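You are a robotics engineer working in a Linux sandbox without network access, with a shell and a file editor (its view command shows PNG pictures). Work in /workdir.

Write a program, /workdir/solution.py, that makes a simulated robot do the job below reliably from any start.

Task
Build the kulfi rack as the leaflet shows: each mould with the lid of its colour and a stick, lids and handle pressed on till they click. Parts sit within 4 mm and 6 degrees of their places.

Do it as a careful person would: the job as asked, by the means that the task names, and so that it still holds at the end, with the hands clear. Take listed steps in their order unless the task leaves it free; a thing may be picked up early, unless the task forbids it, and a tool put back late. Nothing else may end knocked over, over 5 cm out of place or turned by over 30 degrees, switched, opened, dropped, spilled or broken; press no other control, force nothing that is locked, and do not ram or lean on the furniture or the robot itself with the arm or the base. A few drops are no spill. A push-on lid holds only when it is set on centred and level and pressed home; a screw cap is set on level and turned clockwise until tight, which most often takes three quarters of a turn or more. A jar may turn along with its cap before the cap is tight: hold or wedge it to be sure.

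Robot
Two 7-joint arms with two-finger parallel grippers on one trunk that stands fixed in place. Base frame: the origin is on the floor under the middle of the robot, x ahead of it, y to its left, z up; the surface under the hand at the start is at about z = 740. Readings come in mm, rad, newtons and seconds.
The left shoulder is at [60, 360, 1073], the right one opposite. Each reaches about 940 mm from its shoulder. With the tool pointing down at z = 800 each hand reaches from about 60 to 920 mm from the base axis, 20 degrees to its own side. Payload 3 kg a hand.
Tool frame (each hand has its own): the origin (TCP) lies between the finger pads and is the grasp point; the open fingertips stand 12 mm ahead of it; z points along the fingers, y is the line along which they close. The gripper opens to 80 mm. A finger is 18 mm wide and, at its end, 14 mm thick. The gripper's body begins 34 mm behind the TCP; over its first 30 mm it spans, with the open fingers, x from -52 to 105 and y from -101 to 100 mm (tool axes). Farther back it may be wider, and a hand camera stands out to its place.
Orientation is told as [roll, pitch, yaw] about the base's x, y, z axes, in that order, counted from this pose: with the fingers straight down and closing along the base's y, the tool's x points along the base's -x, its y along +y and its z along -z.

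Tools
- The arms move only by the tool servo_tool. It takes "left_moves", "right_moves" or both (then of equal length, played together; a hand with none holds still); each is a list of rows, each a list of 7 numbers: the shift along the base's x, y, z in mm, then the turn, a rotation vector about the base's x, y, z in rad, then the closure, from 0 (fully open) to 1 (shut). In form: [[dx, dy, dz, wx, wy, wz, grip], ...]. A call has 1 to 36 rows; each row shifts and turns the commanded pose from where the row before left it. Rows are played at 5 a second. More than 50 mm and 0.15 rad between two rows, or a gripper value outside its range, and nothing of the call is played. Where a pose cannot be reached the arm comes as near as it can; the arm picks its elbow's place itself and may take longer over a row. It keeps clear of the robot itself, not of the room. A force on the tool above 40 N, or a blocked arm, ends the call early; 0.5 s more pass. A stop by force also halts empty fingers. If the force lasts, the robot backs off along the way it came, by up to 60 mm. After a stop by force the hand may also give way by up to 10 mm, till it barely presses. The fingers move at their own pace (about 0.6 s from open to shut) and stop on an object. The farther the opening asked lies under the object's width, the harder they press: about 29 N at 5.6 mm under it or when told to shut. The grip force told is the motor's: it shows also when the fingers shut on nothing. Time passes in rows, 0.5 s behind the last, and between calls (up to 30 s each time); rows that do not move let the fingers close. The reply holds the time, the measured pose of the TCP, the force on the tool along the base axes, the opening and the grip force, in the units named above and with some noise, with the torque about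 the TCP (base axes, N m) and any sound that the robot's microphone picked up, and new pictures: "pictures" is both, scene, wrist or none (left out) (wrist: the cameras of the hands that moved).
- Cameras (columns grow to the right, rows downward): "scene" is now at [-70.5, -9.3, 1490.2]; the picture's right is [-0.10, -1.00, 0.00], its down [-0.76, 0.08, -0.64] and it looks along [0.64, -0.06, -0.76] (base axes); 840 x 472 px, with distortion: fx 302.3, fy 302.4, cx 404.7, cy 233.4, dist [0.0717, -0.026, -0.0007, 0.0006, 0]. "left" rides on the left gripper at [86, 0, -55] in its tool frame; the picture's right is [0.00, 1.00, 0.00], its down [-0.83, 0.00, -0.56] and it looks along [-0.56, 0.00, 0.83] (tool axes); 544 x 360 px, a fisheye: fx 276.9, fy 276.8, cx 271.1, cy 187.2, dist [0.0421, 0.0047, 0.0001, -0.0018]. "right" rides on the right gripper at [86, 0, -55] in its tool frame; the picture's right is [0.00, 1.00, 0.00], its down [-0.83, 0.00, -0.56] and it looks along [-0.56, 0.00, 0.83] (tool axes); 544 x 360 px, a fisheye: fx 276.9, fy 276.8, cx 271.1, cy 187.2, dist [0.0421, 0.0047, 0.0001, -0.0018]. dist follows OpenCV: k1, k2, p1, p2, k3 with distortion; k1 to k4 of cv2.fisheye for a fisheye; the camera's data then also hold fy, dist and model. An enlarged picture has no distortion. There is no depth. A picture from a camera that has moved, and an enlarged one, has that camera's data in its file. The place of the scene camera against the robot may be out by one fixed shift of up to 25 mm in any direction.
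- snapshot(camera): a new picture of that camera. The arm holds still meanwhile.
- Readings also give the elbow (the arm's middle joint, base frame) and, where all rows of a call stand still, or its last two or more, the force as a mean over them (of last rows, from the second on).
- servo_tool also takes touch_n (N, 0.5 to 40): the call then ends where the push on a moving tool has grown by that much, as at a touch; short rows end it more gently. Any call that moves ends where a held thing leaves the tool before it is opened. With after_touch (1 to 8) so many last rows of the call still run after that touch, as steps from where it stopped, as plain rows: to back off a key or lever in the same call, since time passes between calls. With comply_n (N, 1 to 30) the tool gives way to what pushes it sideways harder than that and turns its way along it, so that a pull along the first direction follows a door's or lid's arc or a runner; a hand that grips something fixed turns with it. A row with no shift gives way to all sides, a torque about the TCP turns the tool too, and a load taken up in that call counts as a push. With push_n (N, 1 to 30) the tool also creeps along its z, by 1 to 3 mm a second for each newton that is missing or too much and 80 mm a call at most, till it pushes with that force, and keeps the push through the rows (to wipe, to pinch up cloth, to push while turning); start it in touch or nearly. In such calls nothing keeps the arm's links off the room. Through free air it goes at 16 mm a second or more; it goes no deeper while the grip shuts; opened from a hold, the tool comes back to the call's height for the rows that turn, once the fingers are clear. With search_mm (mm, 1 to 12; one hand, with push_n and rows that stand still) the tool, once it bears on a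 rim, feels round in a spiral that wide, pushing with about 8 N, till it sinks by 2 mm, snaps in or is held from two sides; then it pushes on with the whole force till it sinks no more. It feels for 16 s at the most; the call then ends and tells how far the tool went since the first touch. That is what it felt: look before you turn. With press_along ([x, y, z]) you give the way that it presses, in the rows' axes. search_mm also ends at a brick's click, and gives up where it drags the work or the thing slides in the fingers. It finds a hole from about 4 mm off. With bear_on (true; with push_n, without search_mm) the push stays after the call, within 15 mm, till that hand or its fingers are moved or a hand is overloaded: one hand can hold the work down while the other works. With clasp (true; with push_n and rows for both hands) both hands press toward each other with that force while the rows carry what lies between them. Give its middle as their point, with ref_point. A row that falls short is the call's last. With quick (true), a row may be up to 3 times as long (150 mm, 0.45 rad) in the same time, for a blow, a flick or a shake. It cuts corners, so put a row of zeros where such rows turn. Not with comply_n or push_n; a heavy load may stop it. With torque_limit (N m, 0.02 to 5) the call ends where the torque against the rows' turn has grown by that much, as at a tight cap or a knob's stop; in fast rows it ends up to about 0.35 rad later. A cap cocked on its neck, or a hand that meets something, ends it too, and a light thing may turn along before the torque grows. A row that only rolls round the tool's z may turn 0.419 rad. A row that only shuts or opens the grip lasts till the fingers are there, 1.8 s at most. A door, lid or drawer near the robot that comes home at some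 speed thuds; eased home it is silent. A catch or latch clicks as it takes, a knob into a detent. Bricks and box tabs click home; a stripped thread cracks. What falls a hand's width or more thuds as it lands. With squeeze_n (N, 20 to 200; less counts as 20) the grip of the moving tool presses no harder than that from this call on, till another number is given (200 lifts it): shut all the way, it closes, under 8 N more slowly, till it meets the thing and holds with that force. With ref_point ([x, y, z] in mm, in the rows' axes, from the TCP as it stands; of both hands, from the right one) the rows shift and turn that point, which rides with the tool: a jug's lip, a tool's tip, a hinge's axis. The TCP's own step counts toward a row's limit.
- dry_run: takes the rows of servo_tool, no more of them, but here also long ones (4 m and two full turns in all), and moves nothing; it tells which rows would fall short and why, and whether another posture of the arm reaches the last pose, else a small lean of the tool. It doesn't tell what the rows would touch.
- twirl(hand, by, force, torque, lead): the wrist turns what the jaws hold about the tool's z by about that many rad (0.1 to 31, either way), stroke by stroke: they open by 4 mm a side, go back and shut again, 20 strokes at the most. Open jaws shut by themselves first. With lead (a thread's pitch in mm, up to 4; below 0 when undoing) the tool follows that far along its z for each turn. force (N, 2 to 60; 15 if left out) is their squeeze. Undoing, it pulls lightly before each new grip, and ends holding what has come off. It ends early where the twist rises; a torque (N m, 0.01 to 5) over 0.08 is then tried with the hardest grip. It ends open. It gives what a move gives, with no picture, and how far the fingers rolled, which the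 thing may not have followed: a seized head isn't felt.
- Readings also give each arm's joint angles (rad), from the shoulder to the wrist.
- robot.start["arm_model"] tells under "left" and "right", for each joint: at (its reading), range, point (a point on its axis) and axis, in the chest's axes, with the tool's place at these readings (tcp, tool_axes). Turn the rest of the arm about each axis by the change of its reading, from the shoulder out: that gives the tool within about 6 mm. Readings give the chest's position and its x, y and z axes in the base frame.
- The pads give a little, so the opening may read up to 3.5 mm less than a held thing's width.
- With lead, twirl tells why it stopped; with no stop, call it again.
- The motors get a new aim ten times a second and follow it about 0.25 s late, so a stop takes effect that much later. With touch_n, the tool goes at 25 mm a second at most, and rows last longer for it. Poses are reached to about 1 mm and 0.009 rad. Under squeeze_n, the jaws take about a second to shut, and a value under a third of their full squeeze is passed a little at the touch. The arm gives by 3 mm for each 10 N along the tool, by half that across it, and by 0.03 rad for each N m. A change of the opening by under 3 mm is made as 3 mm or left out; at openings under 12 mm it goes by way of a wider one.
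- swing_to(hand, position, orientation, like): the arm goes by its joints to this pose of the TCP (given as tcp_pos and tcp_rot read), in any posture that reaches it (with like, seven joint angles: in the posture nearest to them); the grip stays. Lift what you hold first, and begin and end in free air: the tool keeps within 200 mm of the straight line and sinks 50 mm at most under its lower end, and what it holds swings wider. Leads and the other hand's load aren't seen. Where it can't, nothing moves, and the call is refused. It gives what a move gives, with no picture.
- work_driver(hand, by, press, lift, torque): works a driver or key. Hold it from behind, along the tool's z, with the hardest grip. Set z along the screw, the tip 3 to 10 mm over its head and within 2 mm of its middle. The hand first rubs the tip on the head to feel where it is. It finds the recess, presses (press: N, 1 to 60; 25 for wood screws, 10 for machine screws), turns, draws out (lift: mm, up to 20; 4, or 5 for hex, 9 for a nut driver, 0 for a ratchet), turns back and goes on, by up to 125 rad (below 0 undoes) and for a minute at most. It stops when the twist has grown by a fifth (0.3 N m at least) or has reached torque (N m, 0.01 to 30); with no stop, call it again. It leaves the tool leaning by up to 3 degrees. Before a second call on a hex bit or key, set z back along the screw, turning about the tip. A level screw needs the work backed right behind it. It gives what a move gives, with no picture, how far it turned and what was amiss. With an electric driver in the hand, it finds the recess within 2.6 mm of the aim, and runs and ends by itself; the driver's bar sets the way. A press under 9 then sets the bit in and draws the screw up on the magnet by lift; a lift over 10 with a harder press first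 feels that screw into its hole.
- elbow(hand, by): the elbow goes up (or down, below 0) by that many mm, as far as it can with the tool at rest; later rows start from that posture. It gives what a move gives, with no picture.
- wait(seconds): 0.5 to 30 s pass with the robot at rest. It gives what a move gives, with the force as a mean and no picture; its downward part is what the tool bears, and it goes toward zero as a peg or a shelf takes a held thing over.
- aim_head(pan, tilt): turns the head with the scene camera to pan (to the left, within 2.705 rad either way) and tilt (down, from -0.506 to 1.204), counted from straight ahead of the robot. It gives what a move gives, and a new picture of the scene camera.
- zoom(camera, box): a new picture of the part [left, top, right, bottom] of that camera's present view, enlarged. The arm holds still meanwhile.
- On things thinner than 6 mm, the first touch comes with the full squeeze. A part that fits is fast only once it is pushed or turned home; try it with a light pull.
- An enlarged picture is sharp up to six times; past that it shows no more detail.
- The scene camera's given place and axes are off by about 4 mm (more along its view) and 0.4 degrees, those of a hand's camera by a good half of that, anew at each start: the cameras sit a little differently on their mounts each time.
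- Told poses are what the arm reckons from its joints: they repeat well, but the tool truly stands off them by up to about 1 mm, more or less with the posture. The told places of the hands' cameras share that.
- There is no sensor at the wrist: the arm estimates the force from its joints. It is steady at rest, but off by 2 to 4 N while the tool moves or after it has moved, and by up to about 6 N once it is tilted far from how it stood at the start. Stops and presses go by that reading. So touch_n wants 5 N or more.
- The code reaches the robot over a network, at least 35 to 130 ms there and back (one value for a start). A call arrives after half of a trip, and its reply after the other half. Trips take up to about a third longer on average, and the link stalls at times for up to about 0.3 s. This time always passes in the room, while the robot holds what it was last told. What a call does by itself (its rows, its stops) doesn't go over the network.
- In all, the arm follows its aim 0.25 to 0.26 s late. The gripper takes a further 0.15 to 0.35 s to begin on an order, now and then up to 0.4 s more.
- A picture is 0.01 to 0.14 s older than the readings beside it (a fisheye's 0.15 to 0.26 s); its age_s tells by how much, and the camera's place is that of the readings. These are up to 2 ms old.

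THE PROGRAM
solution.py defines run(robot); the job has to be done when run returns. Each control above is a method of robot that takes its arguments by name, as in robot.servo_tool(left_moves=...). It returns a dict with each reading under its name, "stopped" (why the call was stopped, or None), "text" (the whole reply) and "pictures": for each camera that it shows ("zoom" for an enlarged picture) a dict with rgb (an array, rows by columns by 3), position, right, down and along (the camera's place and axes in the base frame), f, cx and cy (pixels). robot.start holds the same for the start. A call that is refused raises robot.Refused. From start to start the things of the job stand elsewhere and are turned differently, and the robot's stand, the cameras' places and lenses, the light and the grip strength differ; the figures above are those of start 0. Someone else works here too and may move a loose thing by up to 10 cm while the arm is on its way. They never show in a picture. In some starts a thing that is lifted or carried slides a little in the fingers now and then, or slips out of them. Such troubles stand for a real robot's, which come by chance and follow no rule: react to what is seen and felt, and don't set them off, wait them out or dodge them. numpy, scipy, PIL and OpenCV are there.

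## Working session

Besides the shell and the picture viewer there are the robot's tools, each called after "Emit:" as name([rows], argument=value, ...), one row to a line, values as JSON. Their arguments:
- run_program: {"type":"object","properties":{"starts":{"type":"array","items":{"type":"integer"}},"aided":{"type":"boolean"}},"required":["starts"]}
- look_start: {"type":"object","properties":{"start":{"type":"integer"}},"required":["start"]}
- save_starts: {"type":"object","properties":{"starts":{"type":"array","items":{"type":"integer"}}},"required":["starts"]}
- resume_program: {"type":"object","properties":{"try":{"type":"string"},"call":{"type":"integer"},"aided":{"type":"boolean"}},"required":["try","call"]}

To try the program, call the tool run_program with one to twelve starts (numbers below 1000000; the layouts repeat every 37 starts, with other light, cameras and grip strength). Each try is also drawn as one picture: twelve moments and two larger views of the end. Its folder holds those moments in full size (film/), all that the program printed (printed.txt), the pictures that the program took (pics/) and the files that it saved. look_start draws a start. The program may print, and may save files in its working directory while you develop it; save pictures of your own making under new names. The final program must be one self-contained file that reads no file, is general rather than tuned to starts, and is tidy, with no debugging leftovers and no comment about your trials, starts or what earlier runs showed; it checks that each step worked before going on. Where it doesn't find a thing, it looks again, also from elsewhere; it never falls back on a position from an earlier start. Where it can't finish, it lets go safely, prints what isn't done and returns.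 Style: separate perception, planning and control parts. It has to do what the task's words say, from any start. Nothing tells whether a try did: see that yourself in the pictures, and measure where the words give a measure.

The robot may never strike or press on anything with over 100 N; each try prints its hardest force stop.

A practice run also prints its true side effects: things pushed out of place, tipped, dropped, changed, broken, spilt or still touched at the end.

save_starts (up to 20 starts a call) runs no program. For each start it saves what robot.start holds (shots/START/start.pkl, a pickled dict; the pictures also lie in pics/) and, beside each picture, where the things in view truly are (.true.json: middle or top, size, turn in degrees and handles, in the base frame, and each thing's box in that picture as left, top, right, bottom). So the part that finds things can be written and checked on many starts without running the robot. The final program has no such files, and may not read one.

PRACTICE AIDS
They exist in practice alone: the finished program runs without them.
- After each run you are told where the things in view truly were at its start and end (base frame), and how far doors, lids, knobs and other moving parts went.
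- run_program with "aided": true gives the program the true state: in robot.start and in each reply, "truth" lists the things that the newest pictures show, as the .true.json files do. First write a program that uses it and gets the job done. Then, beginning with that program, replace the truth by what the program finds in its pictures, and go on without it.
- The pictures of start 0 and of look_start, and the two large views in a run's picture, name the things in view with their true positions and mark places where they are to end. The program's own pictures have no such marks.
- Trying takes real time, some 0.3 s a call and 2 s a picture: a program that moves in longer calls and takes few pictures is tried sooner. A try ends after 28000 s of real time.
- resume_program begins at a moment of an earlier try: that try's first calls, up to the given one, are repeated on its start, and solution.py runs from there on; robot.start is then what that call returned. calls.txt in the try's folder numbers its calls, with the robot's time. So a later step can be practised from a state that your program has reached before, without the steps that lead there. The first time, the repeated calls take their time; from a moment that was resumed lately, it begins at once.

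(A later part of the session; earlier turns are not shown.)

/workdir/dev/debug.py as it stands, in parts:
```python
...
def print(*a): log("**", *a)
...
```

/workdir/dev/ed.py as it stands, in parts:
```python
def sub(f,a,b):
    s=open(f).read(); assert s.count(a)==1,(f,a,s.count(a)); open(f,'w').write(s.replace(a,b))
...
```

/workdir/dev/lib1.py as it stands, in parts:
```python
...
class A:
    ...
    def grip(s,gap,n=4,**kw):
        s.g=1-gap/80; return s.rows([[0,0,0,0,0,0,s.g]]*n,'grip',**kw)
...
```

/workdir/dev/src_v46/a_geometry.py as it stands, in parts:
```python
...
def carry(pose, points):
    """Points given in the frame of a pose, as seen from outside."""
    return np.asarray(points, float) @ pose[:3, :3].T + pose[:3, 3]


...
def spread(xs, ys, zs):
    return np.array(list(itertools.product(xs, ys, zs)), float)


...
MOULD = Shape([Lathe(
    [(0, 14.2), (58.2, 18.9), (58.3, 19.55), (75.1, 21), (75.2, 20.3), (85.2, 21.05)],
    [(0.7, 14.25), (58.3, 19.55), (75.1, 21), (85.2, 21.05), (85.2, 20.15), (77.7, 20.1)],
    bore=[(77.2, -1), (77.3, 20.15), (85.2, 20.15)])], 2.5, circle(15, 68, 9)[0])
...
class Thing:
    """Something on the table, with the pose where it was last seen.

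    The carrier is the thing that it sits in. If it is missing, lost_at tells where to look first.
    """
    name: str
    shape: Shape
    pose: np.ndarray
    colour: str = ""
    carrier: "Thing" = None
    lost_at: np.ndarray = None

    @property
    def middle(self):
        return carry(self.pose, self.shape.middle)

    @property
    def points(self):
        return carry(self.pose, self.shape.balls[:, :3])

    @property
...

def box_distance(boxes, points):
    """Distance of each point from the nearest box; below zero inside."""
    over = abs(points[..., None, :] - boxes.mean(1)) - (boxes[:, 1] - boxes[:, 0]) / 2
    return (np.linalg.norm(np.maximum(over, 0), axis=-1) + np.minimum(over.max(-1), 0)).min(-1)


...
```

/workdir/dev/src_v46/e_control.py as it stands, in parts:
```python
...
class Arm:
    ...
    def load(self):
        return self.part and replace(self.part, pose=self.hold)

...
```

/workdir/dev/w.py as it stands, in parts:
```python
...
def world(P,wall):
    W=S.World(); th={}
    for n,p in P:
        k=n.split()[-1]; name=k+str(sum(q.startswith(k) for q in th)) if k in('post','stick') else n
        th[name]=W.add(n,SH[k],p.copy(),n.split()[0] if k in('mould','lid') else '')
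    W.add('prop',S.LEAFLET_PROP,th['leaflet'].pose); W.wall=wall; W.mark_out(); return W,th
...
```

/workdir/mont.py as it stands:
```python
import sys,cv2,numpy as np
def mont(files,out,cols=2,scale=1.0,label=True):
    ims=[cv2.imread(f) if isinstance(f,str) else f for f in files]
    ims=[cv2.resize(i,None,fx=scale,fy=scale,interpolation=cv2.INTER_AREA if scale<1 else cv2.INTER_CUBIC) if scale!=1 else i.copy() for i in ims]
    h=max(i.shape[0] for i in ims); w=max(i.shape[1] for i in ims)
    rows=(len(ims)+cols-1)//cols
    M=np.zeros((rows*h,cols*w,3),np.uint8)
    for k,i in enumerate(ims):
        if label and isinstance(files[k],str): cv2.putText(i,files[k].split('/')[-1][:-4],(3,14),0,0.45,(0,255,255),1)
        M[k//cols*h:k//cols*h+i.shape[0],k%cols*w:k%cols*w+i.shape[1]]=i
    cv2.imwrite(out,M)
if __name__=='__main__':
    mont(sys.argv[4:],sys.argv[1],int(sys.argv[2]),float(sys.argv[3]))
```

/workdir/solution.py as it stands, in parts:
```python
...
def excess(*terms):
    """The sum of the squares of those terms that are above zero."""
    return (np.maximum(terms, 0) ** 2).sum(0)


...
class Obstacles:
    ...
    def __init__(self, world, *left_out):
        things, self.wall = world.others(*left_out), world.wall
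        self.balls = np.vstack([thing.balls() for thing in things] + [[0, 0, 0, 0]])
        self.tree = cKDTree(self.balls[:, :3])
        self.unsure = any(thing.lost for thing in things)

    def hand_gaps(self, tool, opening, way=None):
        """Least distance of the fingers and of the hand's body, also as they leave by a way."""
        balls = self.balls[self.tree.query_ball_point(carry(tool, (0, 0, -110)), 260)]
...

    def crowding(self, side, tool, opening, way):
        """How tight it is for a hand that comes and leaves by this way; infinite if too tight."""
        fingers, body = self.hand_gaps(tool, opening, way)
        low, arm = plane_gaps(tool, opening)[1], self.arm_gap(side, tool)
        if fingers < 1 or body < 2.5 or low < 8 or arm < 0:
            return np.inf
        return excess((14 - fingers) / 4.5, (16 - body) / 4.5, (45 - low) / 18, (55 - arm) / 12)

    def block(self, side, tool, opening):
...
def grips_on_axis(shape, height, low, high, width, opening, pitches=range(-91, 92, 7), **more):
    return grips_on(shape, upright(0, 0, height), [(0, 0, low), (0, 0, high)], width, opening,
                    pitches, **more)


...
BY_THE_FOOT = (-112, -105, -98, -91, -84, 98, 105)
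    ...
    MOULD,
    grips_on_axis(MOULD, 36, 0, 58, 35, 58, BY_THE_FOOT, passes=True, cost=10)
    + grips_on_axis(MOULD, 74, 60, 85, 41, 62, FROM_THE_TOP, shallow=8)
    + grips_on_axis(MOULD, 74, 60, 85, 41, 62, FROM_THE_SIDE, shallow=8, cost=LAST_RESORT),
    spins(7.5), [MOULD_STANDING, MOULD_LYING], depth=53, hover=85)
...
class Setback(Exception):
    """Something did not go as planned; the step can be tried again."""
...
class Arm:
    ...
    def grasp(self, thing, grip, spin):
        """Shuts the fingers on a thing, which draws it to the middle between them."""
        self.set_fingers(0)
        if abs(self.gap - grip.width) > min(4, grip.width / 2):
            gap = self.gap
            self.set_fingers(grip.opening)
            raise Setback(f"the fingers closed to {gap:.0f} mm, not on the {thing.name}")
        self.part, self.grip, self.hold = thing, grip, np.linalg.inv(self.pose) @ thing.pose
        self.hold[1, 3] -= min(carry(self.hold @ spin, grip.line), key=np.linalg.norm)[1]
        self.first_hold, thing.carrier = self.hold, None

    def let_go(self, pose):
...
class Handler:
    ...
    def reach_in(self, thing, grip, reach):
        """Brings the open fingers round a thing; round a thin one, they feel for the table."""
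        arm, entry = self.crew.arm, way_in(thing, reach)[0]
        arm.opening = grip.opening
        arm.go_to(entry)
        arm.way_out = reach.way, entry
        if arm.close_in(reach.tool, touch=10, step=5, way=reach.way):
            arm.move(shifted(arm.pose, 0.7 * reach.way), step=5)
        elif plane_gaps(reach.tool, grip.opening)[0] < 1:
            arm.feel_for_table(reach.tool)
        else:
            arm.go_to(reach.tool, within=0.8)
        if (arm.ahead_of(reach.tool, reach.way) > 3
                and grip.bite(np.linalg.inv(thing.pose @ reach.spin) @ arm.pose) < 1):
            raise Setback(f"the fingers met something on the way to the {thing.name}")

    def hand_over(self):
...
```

View /workdir/runs/046_start170/film.png

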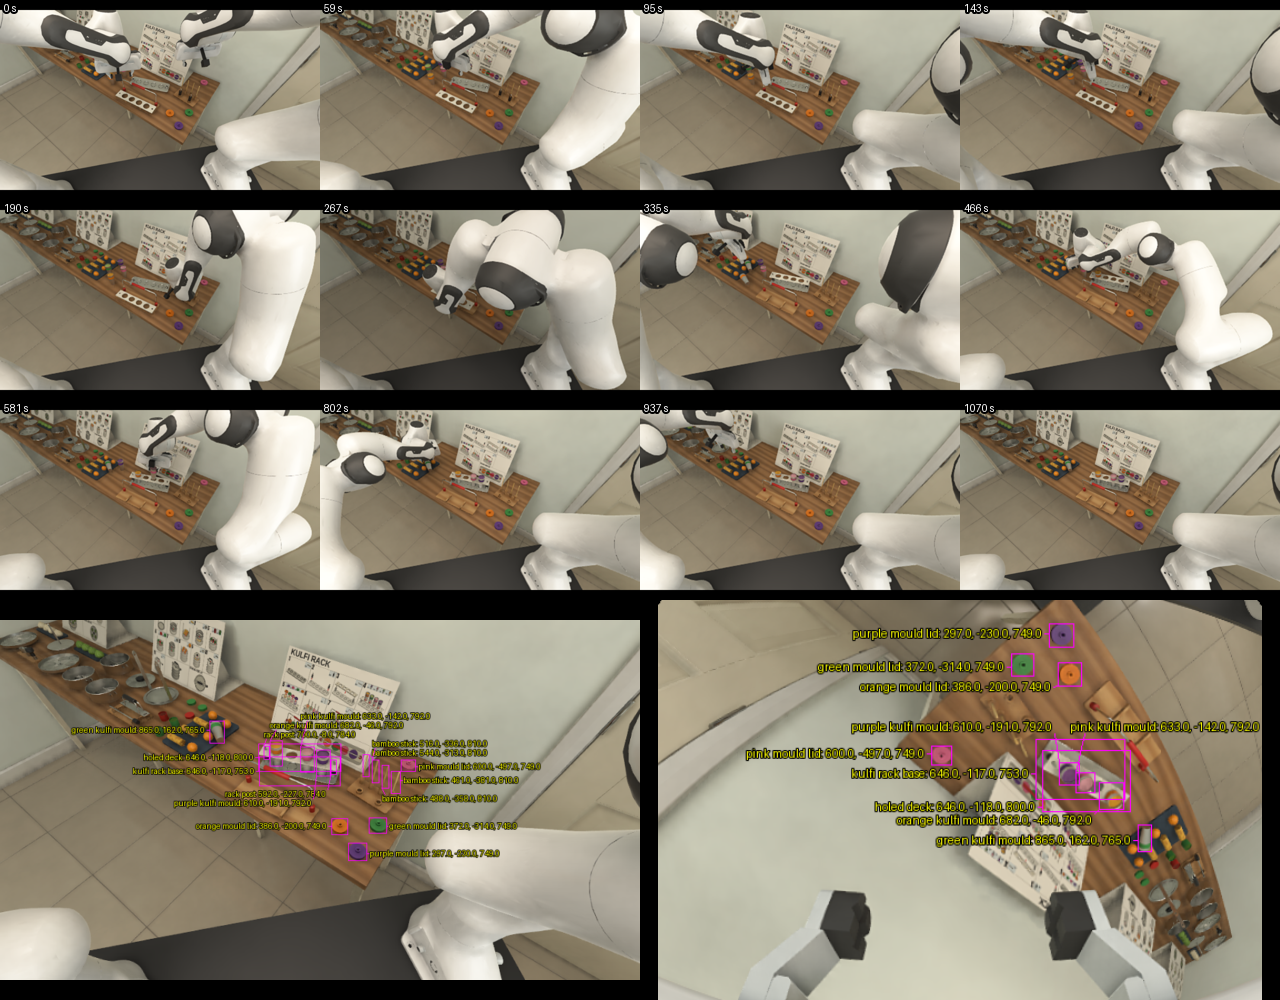

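```bash
cd /workdir; P=runs/046_start170/pics; ls $P/*.png | sed 's/.*\///; s/.png//' | tr '\n' ' '; python3 mont.py /tmp/m.png 3 0.8 $P/556_left.png $P/559_zoom.png $P/562_zoom.png $P/565_zoom.png $P/583_zoom.png $P/591_left.png; python3 mont.py /tmp/h.png 4 0.62 $(for s in 161 162 163 164 165 166 167 168 169 171 172; do ls runs/046_start$s/pics/*.png | tail -1; done); echo; tail -40 runs/046_start170/calls.txt | cut -c1-200
```

```text
000_left 000_right 000_scene 009_scene 010_zoom 011_zoom 012_zoom 017_zoom 021_zoom 025_zoom 030_zoom 038_zoom 042_zoom 046_zoom 051_zoom 055_left 058_left 062_left 066_zoom 067_zoom 068_zoom 071_zoom 072_zoom 073_zoom 077_zoom 078_zoom 079_zoom 080_zoom 086_zoom 090_zoom 101_zoom 111_zoom 115_zoom 124_zoom 131_zoom 135_zoom 146_zoom 147_zoom 157_zoom 163_zoom 173_left 177_zoom 180_zoom 181_zoom 182_zoom 186_left 190_zoom 193_zoom 194_zoom 195_zoom 198_zoom 208_zoom 232_zoom 242_zoom 245_zoom 254_zoom 262_right 265_zoom 268_zoom 276_zoom 277_zoom 280_zoom 283_zoom 295_right 298_zoom 301_zoom 304_zoom 312_zoom 322_zoom 327_zoom 336_zoom 344_zoom 347_zoom 356_left 359_zoom 362_zoom 365_zoom 374_left 377_zoom 380_zoom 383_zoom 391_left 395_zoom 398_zoom 401_zoom 409_left 412_zoom 415_zoom 420_zoom 429_left 432_zoom 435_zoom 440_zoom 448_left 451_zoom 454_zoom 457_zoom 466_left 469_zoom 472_zoom 475_zoom 483_left 486_zoom 489_zoom 492_zoom 501_left 504_zoom 507_zoom 511_zoom 519_left 523_zoom 526_zoom 530_zoom 538_left 541_zoom 544_zoom 548_zoom 556_left 559_zoom 562_zoom 565_zoom 573_left 576_zoom 579_zoom 583_zoom 591_left 594_zoom 597_zoom 
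510 1005.5 s zoom
511 1006.3 s dry_run
512 1010.1 s servo_tool
513 1010.2 s zoom
514 1011.4 s dry_run
515 1014.4 s servo_tool
516 1014.5 s zoom
517 1016.3 s servo_tool
518 1018.3 s servo_tool
519 1019.3 s servo_tool
520 1020.7 s servo_tool
521 1023.2 s wait
522 1023.4 s dry_run
523 1027.6 s servo_tool
524 1027.7 s snapshot
525 1030.3 s dry_run
526 1031.7 s servo_tool
527 1031.8 s zoom
528 1032.7 s dry_run
529 1036.5 s servo_tool
530 1036.6 s zoom
531 1037.7 s dry_run
532 1040.8 s servo_tool
533 1040.9 s zoom
534 1042.8 s servo_tool
535 1044.7 s servo_tool
536 1045.7 s servo_tool
537 1046.9 s servo_tool
538 1049.5 s wait
539 1049.6 s dry_run
540 1054.0 s servo_tool
541 1054.1 s snapshot
542 1056.9 s dry_run
543 1058.3 s servo_tool
544 1058.4 s zoom
545 1059.3 s dry_run
546 1063.1 s servo_tool
547 1063.2 s zoom
548 1064.0 s dry_run
549 1070.5 s servo_tool
```

View /tmp/m.png

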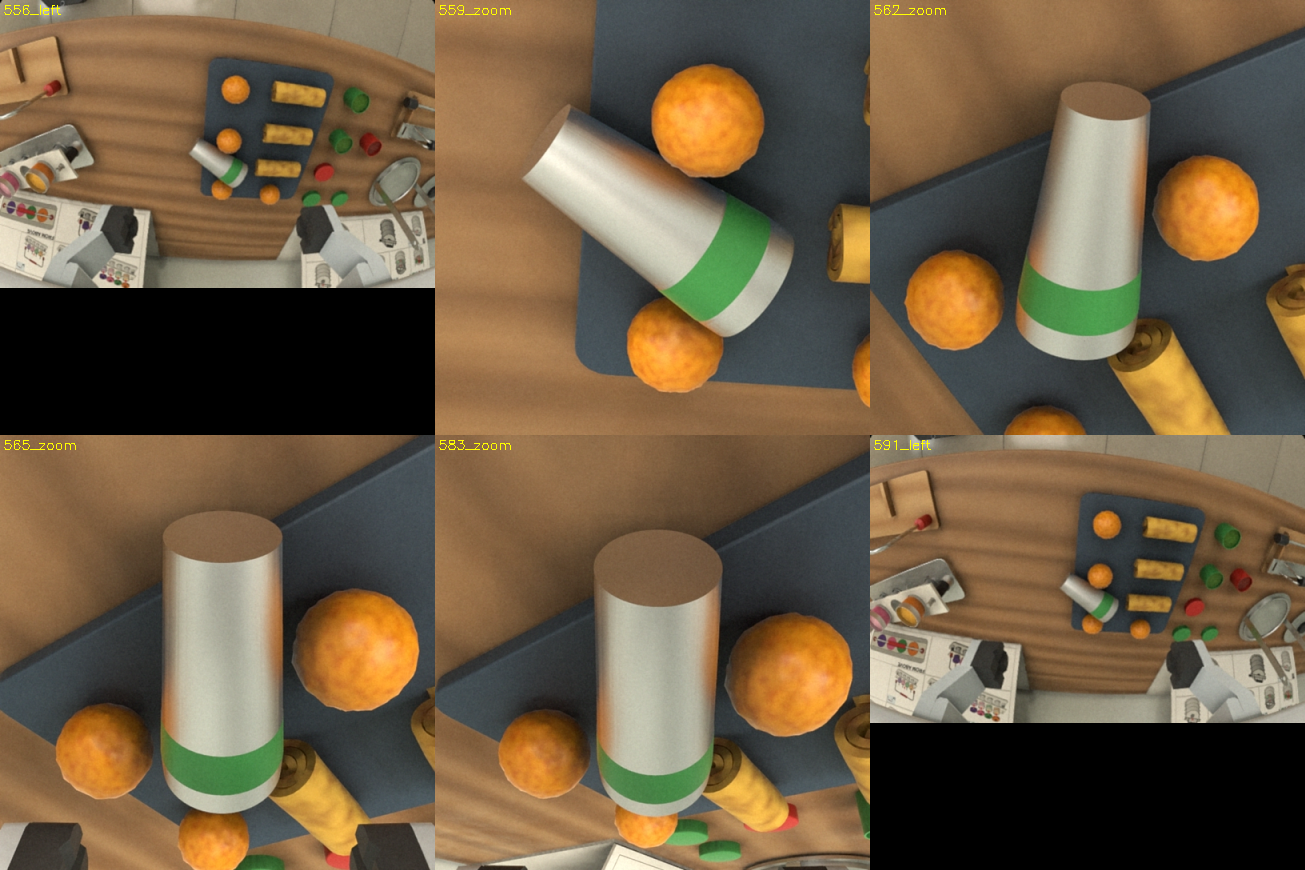

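View /tmp/h.png

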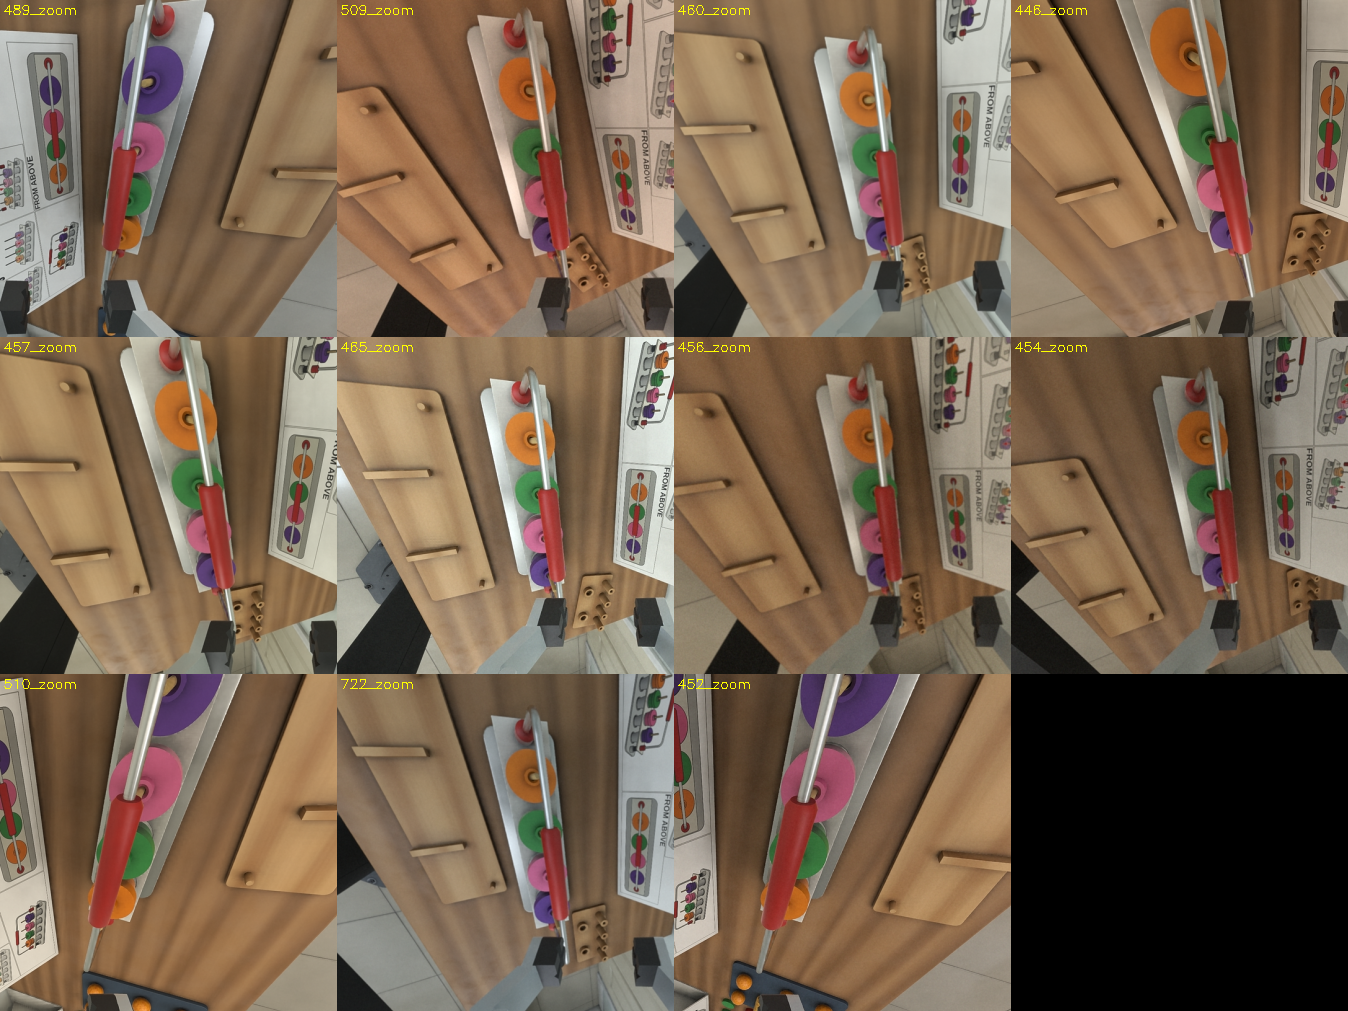

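```bash
cd /workdir; P=runs/046_start170/pics; python3 mont.py /tmp/m.png 3 0.8 $P/055_left.png $P/163_zoom.png $P/173_left.png $P/177_zoom.png $P/181_zoom.png $P/186_left.png; sed -n 148,182p runs/046_start170/calls.txt | tr '\n' ';'; grep -n "thud\|heard" runs/046_start170/calls.txt | head -3; python3 - <<'E'
import json
for n in ('163_zoom','173_left','177_zoom','181_zoom','186_left','565_zoom','583_zoom'):
    d=json.load(open('/workdir/runs/046_start170/pics/%s.json'%n)); print(n,[round(x) for x in d['position']],[round(x,2) for x in d['along']])
E
```

```text
148 336.8 s zoom;149 337.9 s dry_run;150 341.7 s servo_tool;151 341.8 s zoom;152 343.2 s zoom;153 344.0 s zoom;154 347.0 s wait;155 347.2 s dry_run;156 350.2 s servo_tool;157 350.3 s snapshot;158 352.9 s dry_run;159 354.8 s servo_tool;160 354.8 s zoom;161 355.7 s dry_run;162 359.6 s servo_tool;163 359.6 s zoom;164 360.9 s zoom;165 361.5 s zoom;166 362.7 s dry_run;167 365.8 s servo_tool;168 365.8 s zoom;169 367.6 s servo_tool;170 370.2 s servo_tool;171 371.2 s servo_tool;172 373.0 s servo_tool;173 375.0 s servo_tool;174 378.4 s servo_tool;175 381.6 s servo_tool;176 384.4 s swing_to;177 384.4 s zoom;178 388.8 s dry_run;179 388.9 s dry_run;180 396.1 s servo_tool;181 397.1 s servo_tool;182 404.9 s servo_tool;163_zoom [672, 218, 923] [0.18, -0.53, -0.83]
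173_left [636, 245, 1029] [0.28, -0.48, -0.83]
177_zoom [667, 297, 1029] [0.28, -0.49, -0.82]
181_zoom [604, 187, 1030] [0.56, -0.0, -0.83]
186_left [702, 236, 1030] [0.43, -0.36, -0.83]
565_zoom [764, 139, 862] [0.73, 0.17, -0.66]
583_zoom [760, 138, 838] [0.86, 0.2, -0.46]
```

View /tmp/m.png

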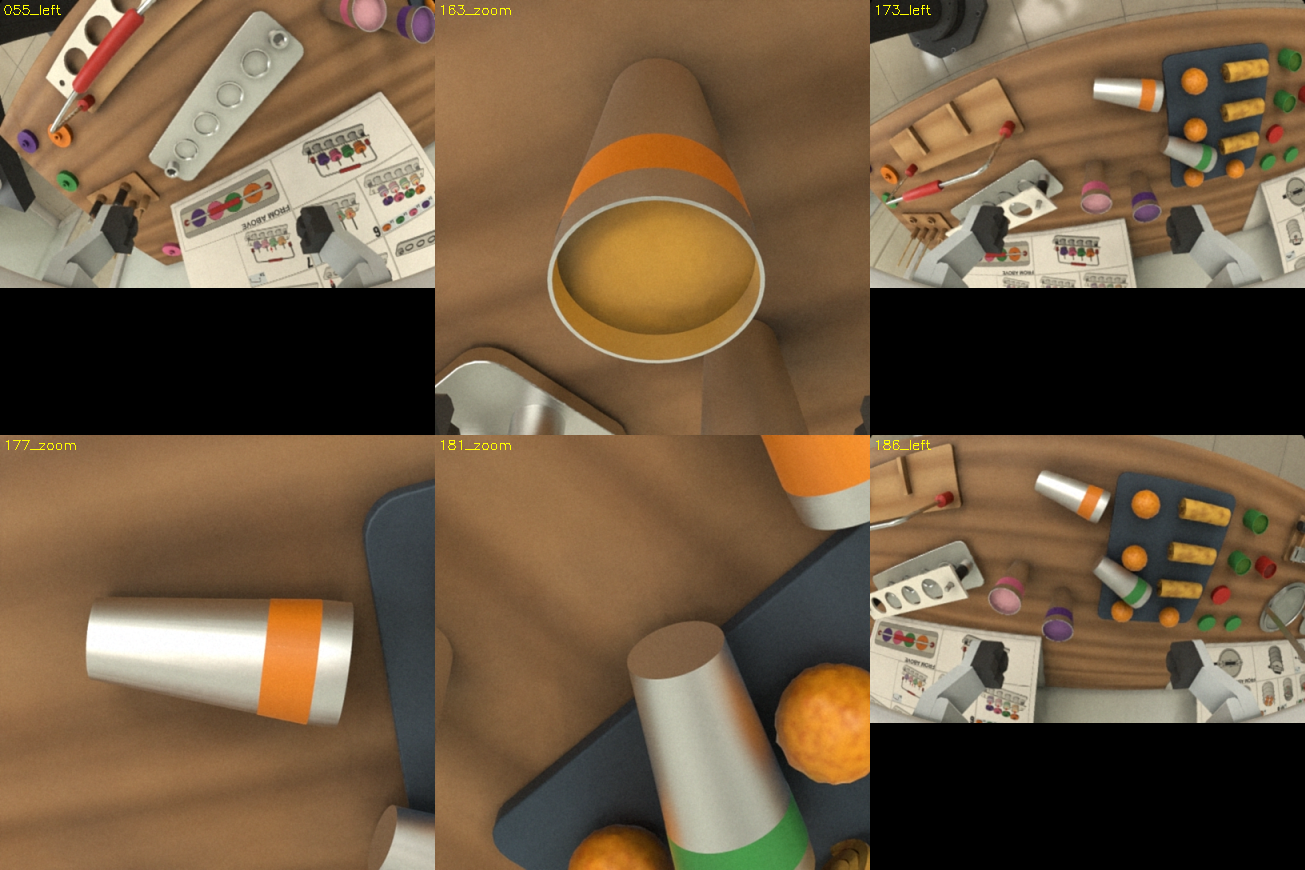

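```bash
cd /workdir/dev; cat > /tmp/e83.py <<'E'
from ed import *
sub(A,'''    The carrier is the thing that it sits in. If it is missing, lost_at tells where to look first.
    """''','''    The carrier is the thing that it sits in. If it is missing, lost_at tells where to look first.
    Barred are the places by it that the fingertips were kept from, by something that is not known.
    """''')
sub(A,'''    lost_at: np.ndarray = None
''','''    lost_at: np.ndarray = None
    barred: tuple = ()
''')
sub(A,'''def box_distance(''','''def fingertips(tool, gap):
    return carry(tool, spread([0], (-gap / 2 - 7, gap / 2 + 7), [12]))


def box_distance(''')
sub(D,'''        self.unsure = any(thing.lost for thing in things)
''','''        self.unsure = any(thing.lost for thing in things)
        self.barred = np.reshape([thing.barred[n] for thing in world.things
                                  for n in range(len(thing.barred))], (-1, 1, 3))
'''.replace('''[thing.barred[n] for thing in world.things
                                  for n in range(len(thing.barred))], (-1, 1, 3))''','''sum((thing.barred for thing in world.things), ()), (-1, 1, 3))'''))
sub(D,'''        if fingers < 1 or body < 2.5 or low < 8 or arm < 0:
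            return np.inf
        return excess((14 - fingers) / 4.5, (16 - body) / 4.5, (45 - low) / 18, (55 - arm) / 12)
''','''        bumps = self.bumps(tool, opening)
        if fingers < 1 or body < 2.5 or low < 8 or arm < 0 or bumps > 2.5:
            return np.inf
        return 40 * bumps + excess((14 - fingers) / 4.5, (16 - body) / 4.5, (45 - low) / 18,
                                   (55 - arm) / 12)
''')
sub(D,'''    def crowding(self''','''    def bumps(self, tool, opening):
        """How often the fingers were stopped on their way to about this place."""
        gaps = np.linalg.norm(self.barred - fingertips(tool, opening), axis=-1)
        return np.clip(2 - gaps / 10, 0, 1).sum() / 2

    def crowding(self''')
sub(D,'''    grips_on_axis(MOULD, 36, 0, 58, 35, 58, BY_THE_FOOT, passes=True, cost=10)
''','''    grips_on_axis(MOULD, 36, 0, 58, 35, 58, BY_THE_FOOT, passes=True, cost=10)
    + grips_on_axis(MOULD, 12, 0, 58, 31, 50, BY_THE_FOOT, passes=True, cost=25)
''')
sub(E,'''        self.first_hold, thing.carrier = self.hold, None
''','''        self.first_hold, thing.carrier, thing.barred = self.hold, None, ()
''')
sub(G,'''            raise Setback(f"the fingers met something on the way to the {thing.name}")
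''','''            thing.barred += tuple(fingertips(reach.tool, grip.opening))
            raise Setback(f"the fingers met something on the way to the {thing.name}")
''')
E
PYTHONPATH=. python3 /tmp/e83.py; cd ..; ./build.sh; awk 'length>100' solution.py; grep -n -A8 "^def spread" src/a_geometry.py; grep -n "barred" solution.py; sed -n 1,40p dev/worlds.py; sed -n 1,40p dev/t63.py
```

```text
2926 solution.py
87:def spread(xs, ys, zs):
88-    return np.array(list(itertools.product(xs, ys, zs)), float)
89-
90-
91-def circle(radius, z, spacing, centre=(0, 0)):
92-    """Points and tangents round a level circle."""
93-    a = np.linspace(0, 2 * np.pi, max(14, int(2 * np.pi * radius / spacing)), endpoint=False)
94-    points = np.c_[centre[0] + radius * np.cos(a), centre[1] + radius * np.sin(a), a * 0 + z]
95-    return points, np.c_[-np.sin(a), np.cos(a), a * 0]
270:    barred: tuple = ()
1167:        self.barred = np.reshape(sum((thing.barred for thing in world.things), ()), (-1, 1, 3))
1193:        gaps = np.linalg.norm(self.barred - fingertips(tool, opening), axis=-1)
2033:        self.first_hold, thing.carrier, thing.barred = self.hold, None, ()
2512:            thing.barred += tuple(fingertips(reach.tool, grip.opening))
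from util import *
import pickle
from collections import Counter
LEAF=json.load(open('/workdir/dev/leaf37.json'))
def make(S,n,done=0):
    """world of layout n with so many seats filled"""
    T={}
    for cam in ('scene','left','right'):
        d=json.load(open(f'/workdir/shots/{n}/pics/000_{cam}.true.json')); d=d['things'] if isinstance(d,dict) else d
        for t in d: T[(t['name'],tuple(t['centre']))]=t
    T=list(T.values()); get=lambda k:[t for t in T if k in t['name']]
    P=lambda t:S.facing_away(S.upright(*t['centre'][:2],740,t['yaw']*S.DEG))
    w=S.World(); tray=P(get('deck')[0])
    w.add('tray',S.TRAY,tray); w.add('deck',S.DECK,tray@S.make_pose(S.DECK_STAND)); w.add('handle',S.HANDLE,tray@S.make_pose(S.HANDLE_STAND))
    w.add('base',S.BASE,P(get('rack base')[0]))
    L=np.array(LEAF[str(n)]); L=S.upright(*L[:2,3],740,S.yaw_of(L))
    w.add('leaflet',S.LEAFLET,L); w.add('prop',S.LEAFLET_PROP,L)
    w.wall=L@S.make_pose((0,202,0),(np.pi/2,0,0))
    ps=get('post'); c=np.mean([p['centre'] for p in ps],0); H=S.upright(*c[:2],740,ps[0]['yaw']*S.DEG)
    if S.inside_frame(H,get('stick')[0]['centre'])[1]<0: H=H@S.upright(0,0,0,np.pi)
    h=w.add('holder',S.HOLDER,H)
    for name,shape,stands in (('post',S.POST,S.POST_STANDS),('stick',S.STICK,S.STICK_STANDS)):
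        for s in stands: w.add(name,shape,H@S.make_pose(s),carrier=h)
    for name,shape,key in (('mould',S.MOULD,'kulfi mould'),('lid',S.LID,'mould lid')):
        for col in S.MOULD_PLACES: w.add(f'{col} {name}',shape,P(get(f'{col} {key}')[0]),col)
    w.mark_out(); steps=S.leaflet_steps(w); used=[]
    for seat in sum(steps,[])[:done]:
        t=next(t for t in seat.choices if t not in used); used.append(t)
        t.pose=seat.pose(); seat.part=t; t.carrier=seat.bearers[0].carrier or seat.bearers[0]
    return w,steps
def clear(S,w,t,m=0.5):
    b=t.balls()
    if S.inside_frame(w.wall,b[:,:3])[:,2].min()<0: return False
    for o in w.others(t):
        for d in ((0,0,0),(m,0,0),(-m,0,0),(0,m,0),(0,-m,0),(0,0,-1.5)):
            if o.contains(b[:,:3]+d).any(): return False
    return True
if __name__=='__main__':
    S=module()
    for n in range(37):
# Monte Carlo: can a part that lies between base and leaflet be taken?
from worlds import *
import time, heapq, os
S=module()
what,variant,N=sys.argv[1],sys.argv[2],int(sys.argv[3])
if variant!='-': exec(open(variant).read(),S.__dict__)
rng=np.random.default_rng(1); res=Counter()
done={'post':0,'mould':4,'lid':8}[what]
t00=time.time()
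for k in range(N):
    n=int(rng.integers(37)); w,steps=make(S,n,done); B=w.all_of(S.BASE)[0].pose
    seat=sum(steps,[])[done]; t=[c for c in seat.choices if not c.carrier or c.carrier.shape is S.HOLDER][0]; t.carrier=None
    for _ in range(500):
        x,y,a=rng.uniform(-150,150),rng.uniform(45,150),rng.uniform(0,360)
        rest={'post':S.POST_LYING.rest,'mould':S.MOULD_LYING.rest,'lid':S.LID_FLAT.rest if k%2 else S.resting(S.LID,(np.pi,0,0))}[what]
        t.pose=B@S.upright(x,y,-740,a*S.DEG)@rest
        L=S.inside_frame(w.all_of(S.LEAFLET)[0].pose,t.points)
        if clear(S,w,t) and L[:,1].max()<8: break
    else: continue
    if k%2!=int(os.environ.get("HALF",k%2)): continue
    t0=time.time(); ob=S.Obstacles(w,t); P=S.Pickup(t,ob,Counter())
    take=next(P.takings(),None); out='none'; info=''
    if take:
        p=next(P.transfers(seat.pose()),None)
        if p is None or p.cost>S.EASY: p=next(heapq.merge(P.transfers(seat.pose()),P.detours(w,seat.pose()),key=S.by_cost),None)
        out='take' if p else 'take-nogoal'; info='%s w%d cost %.0f/%.0f pitch %d'%('ASIDE' if p and p.aside else '',(p or take).grip.width,take.cost,p.cost if p else -1,np.degrees(np.arctan2(take.grip.pose[2,0],-take.grip.pose[2,2])))
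    if out!='take' and len(sys.argv)>4:
        st=w.all_of(S.STICK)[0]
        for side in S.nearest_first(t.middle):
            plan=next((p for p in S.Pickup(st,S.Obstacles(w,st),Counter()).takings() if p.side==side),None)
            ser=plan and next(S.Raking(w,t,st,side,plan.hold).series(),None)
            if ser: out='rake'; info='%d strokes '%len(ser)+' '.join('len%d'%s.length for s in ser); break
    res[out]+=1
    print(k,'lay',n,'at %.0f %.0f %.0f'%(x,y,a),'to leaf %.0f'%-S.inside_frame(w.all_of(S.LEAFLET)[0].pose,t.middle)[1],out,info,'%.0fs'%(time.time()-t0),flush=True)
print(res,time.time()-t00)
```

```bash
cd /workdir; ls; cmp solution.py dev/solution_v46.py; diff <(cat dev/solution_v46.py) solution.py; cat build.sh
```

```text
__pycache__
build.sh
dev
mont.py
pics
runs
shots
solution.py
src
start0
tab.py
solution.py dev/solution_v46.py differ: byte 11083, line 262
261a262
>     Barred are the places by it that the fingertips were kept from, by something that is not known.
268a270
>     barred: tuple = ()
396a399,402
> def fingertips(tool, gap):
>     return carry(tool, spread([0], (-gap / 2 - 7, gap / 2 + 7), [12]))
> 
> 
1160a1167
>         self.barred = np.reshape(sum((thing.barred for thing in world.things), ()), (-1, 1, 3))
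1183a1191,1195
>     def bumps(self, tool, opening):
>         """How often the fingers were stopped on their way to about this place."""
>         gaps = np.linalg.norm(self.barred - fingertips(tool, opening), axis=-1)
>         return np.clip(2 - gaps / 10, 0, 1).sum() / 2
> 
1188c1200,1201
<         if fingers < 1 or body < 2.5 or low < 8 or arm < 0:
---
>         bumps = self.bumps(tool, opening)
>         if fingers < 1 or body < 2.5 or low < 8 or arm < 0 or bumps > 2.5:
1190c1203,1204
<         return excess((14 - fingers) / 4.5, (16 - body) / 4.5, (45 - low) / 18, (55 - arm) / 12)
---
>         return 40 * bumps + excess((14 - fingers) / 4.5, (16 - body) / 4.5, (45 - low) / 18,
>                                    (55 - arm) / 12)
1391a1406
>     + grips_on_axis(MOULD, 12, 0, 58, 31, 50, BY_THE_FOOT, passes=True, cost=25)
2018c2033
<         self.first_hold, thing.carrier = self.hold, None
---
>         self.first_hold, thing.carrier, thing.barred = self.hold, None, ()
2496a2512
>             thing.barred += tuple(fingertips(reach.tool, grip.opening))
#!/bin/bash
# ./build.sh [debug [extra files]]
cd /workdir; cat src/*.py > solution.py
if [ "$1" = debug ]; then cat dev/debug.py "${@:2}" >> solution.py; fi
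python3 -m py_compile solution.py && wc -l solution.py
```

```bash
cd /workdir/dev; ls -t | head -20; cat t63.py; timeout 500 python3 t63.py mould - 10 2>&1 | tail -20
```

```text
solution_v46.py
src_v46
x_fail.py
x_par.py
src_v44
x_corridor.py
t63.py
t66.py
t65.py
t64.py
v3.py
v2.py
v1.py
worlds.py
src_v42
x_leaf.py
t62.py
t61.py
t60.py
x_resume.py
# Monte Carlo: can a part that lies between base and leaflet be taken?
from worlds import *
import time, heapq, os
S=module()
what,variant,N=sys.argv[1],sys.argv[2],int(sys.argv[3])
if variant!='-': exec(open(variant).read(),S.__dict__)
rng=np.random.default_rng(1); res=Counter()
done={'post':0,'mould':4,'lid':8}[what]
t00=time.time()
for k in range(N):
    n=int(rng.integers(37)); w,steps=make(S,n,done); B=w.all_of(S.BASE)[0].pose
    seat=sum(steps,[])[done]; t=[c for c in seat.choices if not c.carrier or c.carrier.shape is S.HOLDER][0]; t.carrier=None
    for _ in range(500):
        x,y,a=rng.uniform(-150,150),rng.uniform(45,150),rng.uniform(0,360)
        rest={'post':S.POST_LYING.rest,'mould':S.MOULD_LYING.rest,'lid':S.LID_FLAT.rest if k%2 else S.resting(S.LID,(np.pi,0,0))}[what]
        t.pose=B@S.upright(x,y,-740,a*S.DEG)@rest
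        L=S.inside_frame(w.all_of(S.LEAFLET)[0].pose,t.points)
        if clear(S,w,t) and L[:,1].max()<8: break
    else: continue
    if k%2!=int(os.environ.get("HALF",k%2)): continue
    t0=time.time(); ob=S.Obstacles(w,t); P=S.Pickup(t,ob,Counter())
    take=next(P.takings(),None); out='none'; info=''
    if take:
        p=next(P.transfers(seat.pose()),None)
        if p is None or p.cost>S.EASY: p=next(heapq.merge(P.transfers(seat.pose()),P.detours(w,seat.pose()),key=S.by_cost),None)
        out='take' if p else 'take-nogoal'; info='%s w%d cost %.0f/%.0f pitch %d'%('ASIDE' if p and p.aside else '',(p or take).grip.width,take.cost,p.cost if p else -1,np.degrees(np.arctan2(take.grip.pose[2,0],-take.grip.pose[2,2])))
    if out!='take' and len(sys.argv)>4:
        st=w.all_of(S.STICK)[0]
        for side in S.nearest_first(t.middle):
            plan=next((p for p in S.Pickup(st,S.Obstacles(w,st),Counter()).takings() if p.side==side),None)
            ser=plan and next(S.Raking(w,t,st,side,plan.hold).series(),None)
            if ser: out='rake'; info='%d strokes '%len(ser)+' '.join('len%d'%s.length for s in ser); break
    res[out]+=1
    print(k,'lay',n,'at %.0f %.0f %.0f'%(x,y,a),'to leaf %.0f'%-S.inside_frame(w.all_of(S.LEAFLET)[0].pose,t.middle)[1],out,info,'%.0fs'%(time.time()-t0),flush=True)
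print(res,time.time()-t00)
0 lay 17 at 135 60 342 to leaf 45 none  0s
1 lay 18 at 76 102 119 to leaf 63 take ASIDE w41 cost 40/71 pitch -84 32s
2 lay 16 at 75 74 175 to leaf 55 none  0s
3 lay 29 at -59 63 175 to leaf 29 none  0s
4 lay 26 at 37 97 13 to leaf 32 none  0s
5 lay 13 at 62 77 185 to leaf 18 none  1s
6 lay 18 at -33 101 57 to leaf 61 none  0s
7 lay 9 at -67 89 170 to leaf 63 none  0s
8 lay 10 at -139 56 189 to leaf 38 none  0s
9 lay 29 at 66 59 174 to leaf 20 none  0s
Counter({'none': 9, 'take': 1}) 35.17257761955261
```

```bash
cd /workdir; sed -n 2470,2560p solution.py; grep -n "likely_takeover" solution.py; sed -n 1385,1425p solution.py
```

```text
    """Takes parts, carries them and sets them down, and checks each move by sight and by touch."""

    def __init__(self, crew, observer):
        self.crew, self.observer, self.world = crew, observer, crew.world

    # ------------------------------------------------------------ taking

    def pick(self, plan):
        """Measures a thing from close by, takes it as planned and lifts it clear."""
        arm, thing, grip = self.crew.take(plan.side), plan.thing, plan.grip
        arm.opening = max(grip.opening, 50)
        self.crew.travel(way_in(thing, plan.pick)[1])
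        self.observer.sight(thing, 8 if thing.carrier else 13)
        spun = replace(KINDS[thing.shape], spins=plan.pick.spin[None])
        reach = next(plan_picks(arm.side, spun, grip, thing.pose, self.crew.obstacles(thing)), None)
        if reach is None:
            raise Setback(f"the fingers have no room at the {thing.name}")
        self.crew.check_room(reach.tool)
        try:
            self.reach_in(thing, grip, reach)
            arm.grasp(thing, grip, reach.spin)
        except Setback:
            thing.miss()
            raise
        way = reach.way if reach.way[2] > 0.9 else UP
        arm.way_out = way, shifted(reach.tool, (48 if way is UP else SWEEP) * way)
        arm.withdraw()

    def reach_in(self, thing, grip, reach):
        """Brings the open fingers round a thing; round a thin one, they feel for the table."""
        arm, entry = self.crew.arm, way_in(thing, reach)[0]
        arm.opening = grip.opening
        arm.go_to(entry)
        arm.way_out = reach.way, entry
        if arm.close_in(reach.tool, touch=10, step=5, way=reach.way):
            arm.move(shifted(arm.pose, 0.7 * reach.way), step=5)
        elif plane_gaps(reach.tool, grip.opening)[0] < 1:
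            arm.feel_for_table(reach.tool)
        else:
            arm.go_to(reach.tool, within=0.8)
        if (arm.ahead_of(reach.tool, reach.way) > 3
                and grip.bite(np.linalg.inv(thing.pose @ reach.spin) @ arm.pose) < 1):
            thing.barred += tuple(fingertips(reach.tool, grip.opening))
            raise Setback(f"the fingers met something on the way to the {thing.name}")

    def hand_over(self):
        """Passes the held part to the other hand, which takes it from its top."""
        giver, taker, part = self.crew.arm, self.crew.other, self.crew.arm.part
        self.crew.untwist()
        self.observer.look_at_hold()
        for give, take, grip in at_most(30, plan_handovers(giver.side, giver.load, giver.grip)):
            entry = take @ make_pose((0, 0, -SWEEP))
            if self.crew.can_travel(give) and taker.reaches([entry, take]):
                break
        else:
            raise Setback("the hands can't meet")
        self.crew.travel(give)
        giver.go_to(give)
        rest, part.pose = part.pose, giver.carried.pose
        try:
            taker.opening = grip.opening
            taker.go_to(entry)
            taker.way_out = -take[:3, 2], entry
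            taker.close_in(take, touch=10, step=5, way=-take[:3, 2])
            taker.go_to(take)
            taker.grasp(part, grip, np.eye(4))
            rest = upright(*carry(rest, part.shape.middle)[:2], TABLE)
            giver.let_go(rest)
            giver.way_out = -give[:3, 2], give @ make_pose((0, 0, -SWEEP))
            giver.withdraw()
        finally:
            part.pose = rest
            self.crew.separate()

    # ------------------------------------------------------------ raking

    def rake(self, thing):
        """Gives a thing a push with the held stick and looks where it went; tells if it could."""
        arm = self.crew.arm
        for stroke, *_ in at_most(6, Raking(self.world, thing, arm.part, arm.side,
                                            arm.hold).series()):
            start = stroke.tool(arm.hold)
            if self.crew.can_travel(raised(start, RAKE_HOVER), start, shifted(start, stroke.shift)):
                break
        else:
            return False
        self.crew.travel(raised(start, RAKE_HOVER))
        self.observer.look_at_hold()
        start = stroke.tool(arm.hold)
        arm.go_to(raised(start, RAKE_HOVER))
        arm.way_out = UP, arm.aim
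1372:    def likely_takeover(self, grip):
1545:                side, (more, grip, _) = OTHER[side], self.kind.likely_takeover(grip)
SOCKET = [(PIN_PLACES[1], 0, 1), (PIN_PLACES[1], 0, 21)]

POSTS = Kind(
    POST,
    grips_on_axis(POST, 4, 2, 16, 12, 28, ALL_ROUND, passes=True, cost=5)
    + grips_on_axis(POST, 26, 17, 47, 18, 32, ALL_ROUND, passes=True, cost=15)
    + grips_on_axis(POST, 40, 17, 47, 18, 36, FROM_THE_TOP)
    + grips_on_axis(POST, 66, 49, 66, 8, 24, range(-56, 57, 14), cost=12)
    + [grip for aside, turn in itertools.product((0, -4.5, 4.5), (-np.pi / 2, np.pi / 2))
       for grip in grips_on(POST, make_pose((aside, 0, 34), (turn, 0, 0)), POST_WAIST, 68, 80, [0],
                            passes=True, cost=15 + abs(aside))],
    spins(7.5), [POST_STANDING, POST_LYING], depth=16, hover=45)
DECKS = Kind(
    DECK,
    [grip for x in (0, -54, 54)
     for grip in grips_on(DECK, upright(x, 0, 4, np.pi / 2), [(x, 0, 0), (x, 0, 5)], 14.3, 30,
                          np.arange(-35, 36, 3.5), slants=True, cost=abs(x) / 3)],
    spins(180), [DECK_FLAT], depth=18, hover=50)
MOULDS = Kind(
    MOULD,
    grips_on_axis(MOULD, 36, 0, 58, 35, 58, BY_THE_FOOT, passes=True, cost=10)
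    + grips_on_axis(MOULD, 12, 0, 58, 31, 50, BY_THE_FOOT, passes=True, cost=25)
    + grips_on_axis(MOULD, 74, 60, 85, 41, 62, FROM_THE_TOP, shallow=8)
    + grips_on_axis(MOULD, 74, 60, 85, 41, 62, FROM_THE_SIDE, shallow=8, cost=LAST_RESORT),
    spins(7.5), [MOULD_STANDING, MOULD_LYING], depth=53, hover=85)
LIDS = Kind(
    LID,
    grips_on_axis(LID, 6, 0, 11, 47, 64, range(-119, 120, 7))
    + grips_on_axis(LID, 6, 0, 11, 47, 64, range(152, 209, 7), passes=True),
    spins(7.5), [LID_FLAT], depth=8, hover=50, slack=4, snaps=True)
STICKS = Kind(
    STICK,
    grips_on_axis(STICK, 117, 0, 125, STICK_WIDTH, 22)
    + grips_on_axis(STICK, 75, 0, 125, STICK_WIDTH, 22, range(-91, 92, 14), cost=25),
    np.vstack([spins(7.5), spins(7.5) @ make_pose((0, 0, 125), (np.pi, 0, 0))]),
    [STICK_LYING], depth=91, hover=125, slack=8)
HANDLES = Kind(
    HANDLE,
    grips_on(HANDLE, upright(0, 0, BAR_HEIGHT), BAR, 15.3, 36, (-14, -7, 0, 7, 14), (-24, 24))
    + grips_on(HANDLE, upright(0, 0, BAR_HEIGHT), BAR, 15.3, 30, (-14, 0, 14),
               (-90, -82, -68, -54, -40, 40, 54, 68, 82, 90))
```

```bash
cd /workdir; ./build.sh debug; cat dev/ev.sh; ls runs | tail -3
```

```text
2993 solution.py
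#!/bin/bash
# events of a run
for d in /workdir/runs/$1_start${2:-*}; do echo "== ${d##*/} $(tail -1 $d/log.txt)"; grep -E "\*\*|SERIES" $d/log.txt | grep -vE "untwist|locate[d ]|slipped out" | sed 's/  */ /g; s/\*\* //' | cut -c1-${3:-130}; done
046_start170
046_start171
046_start172
```

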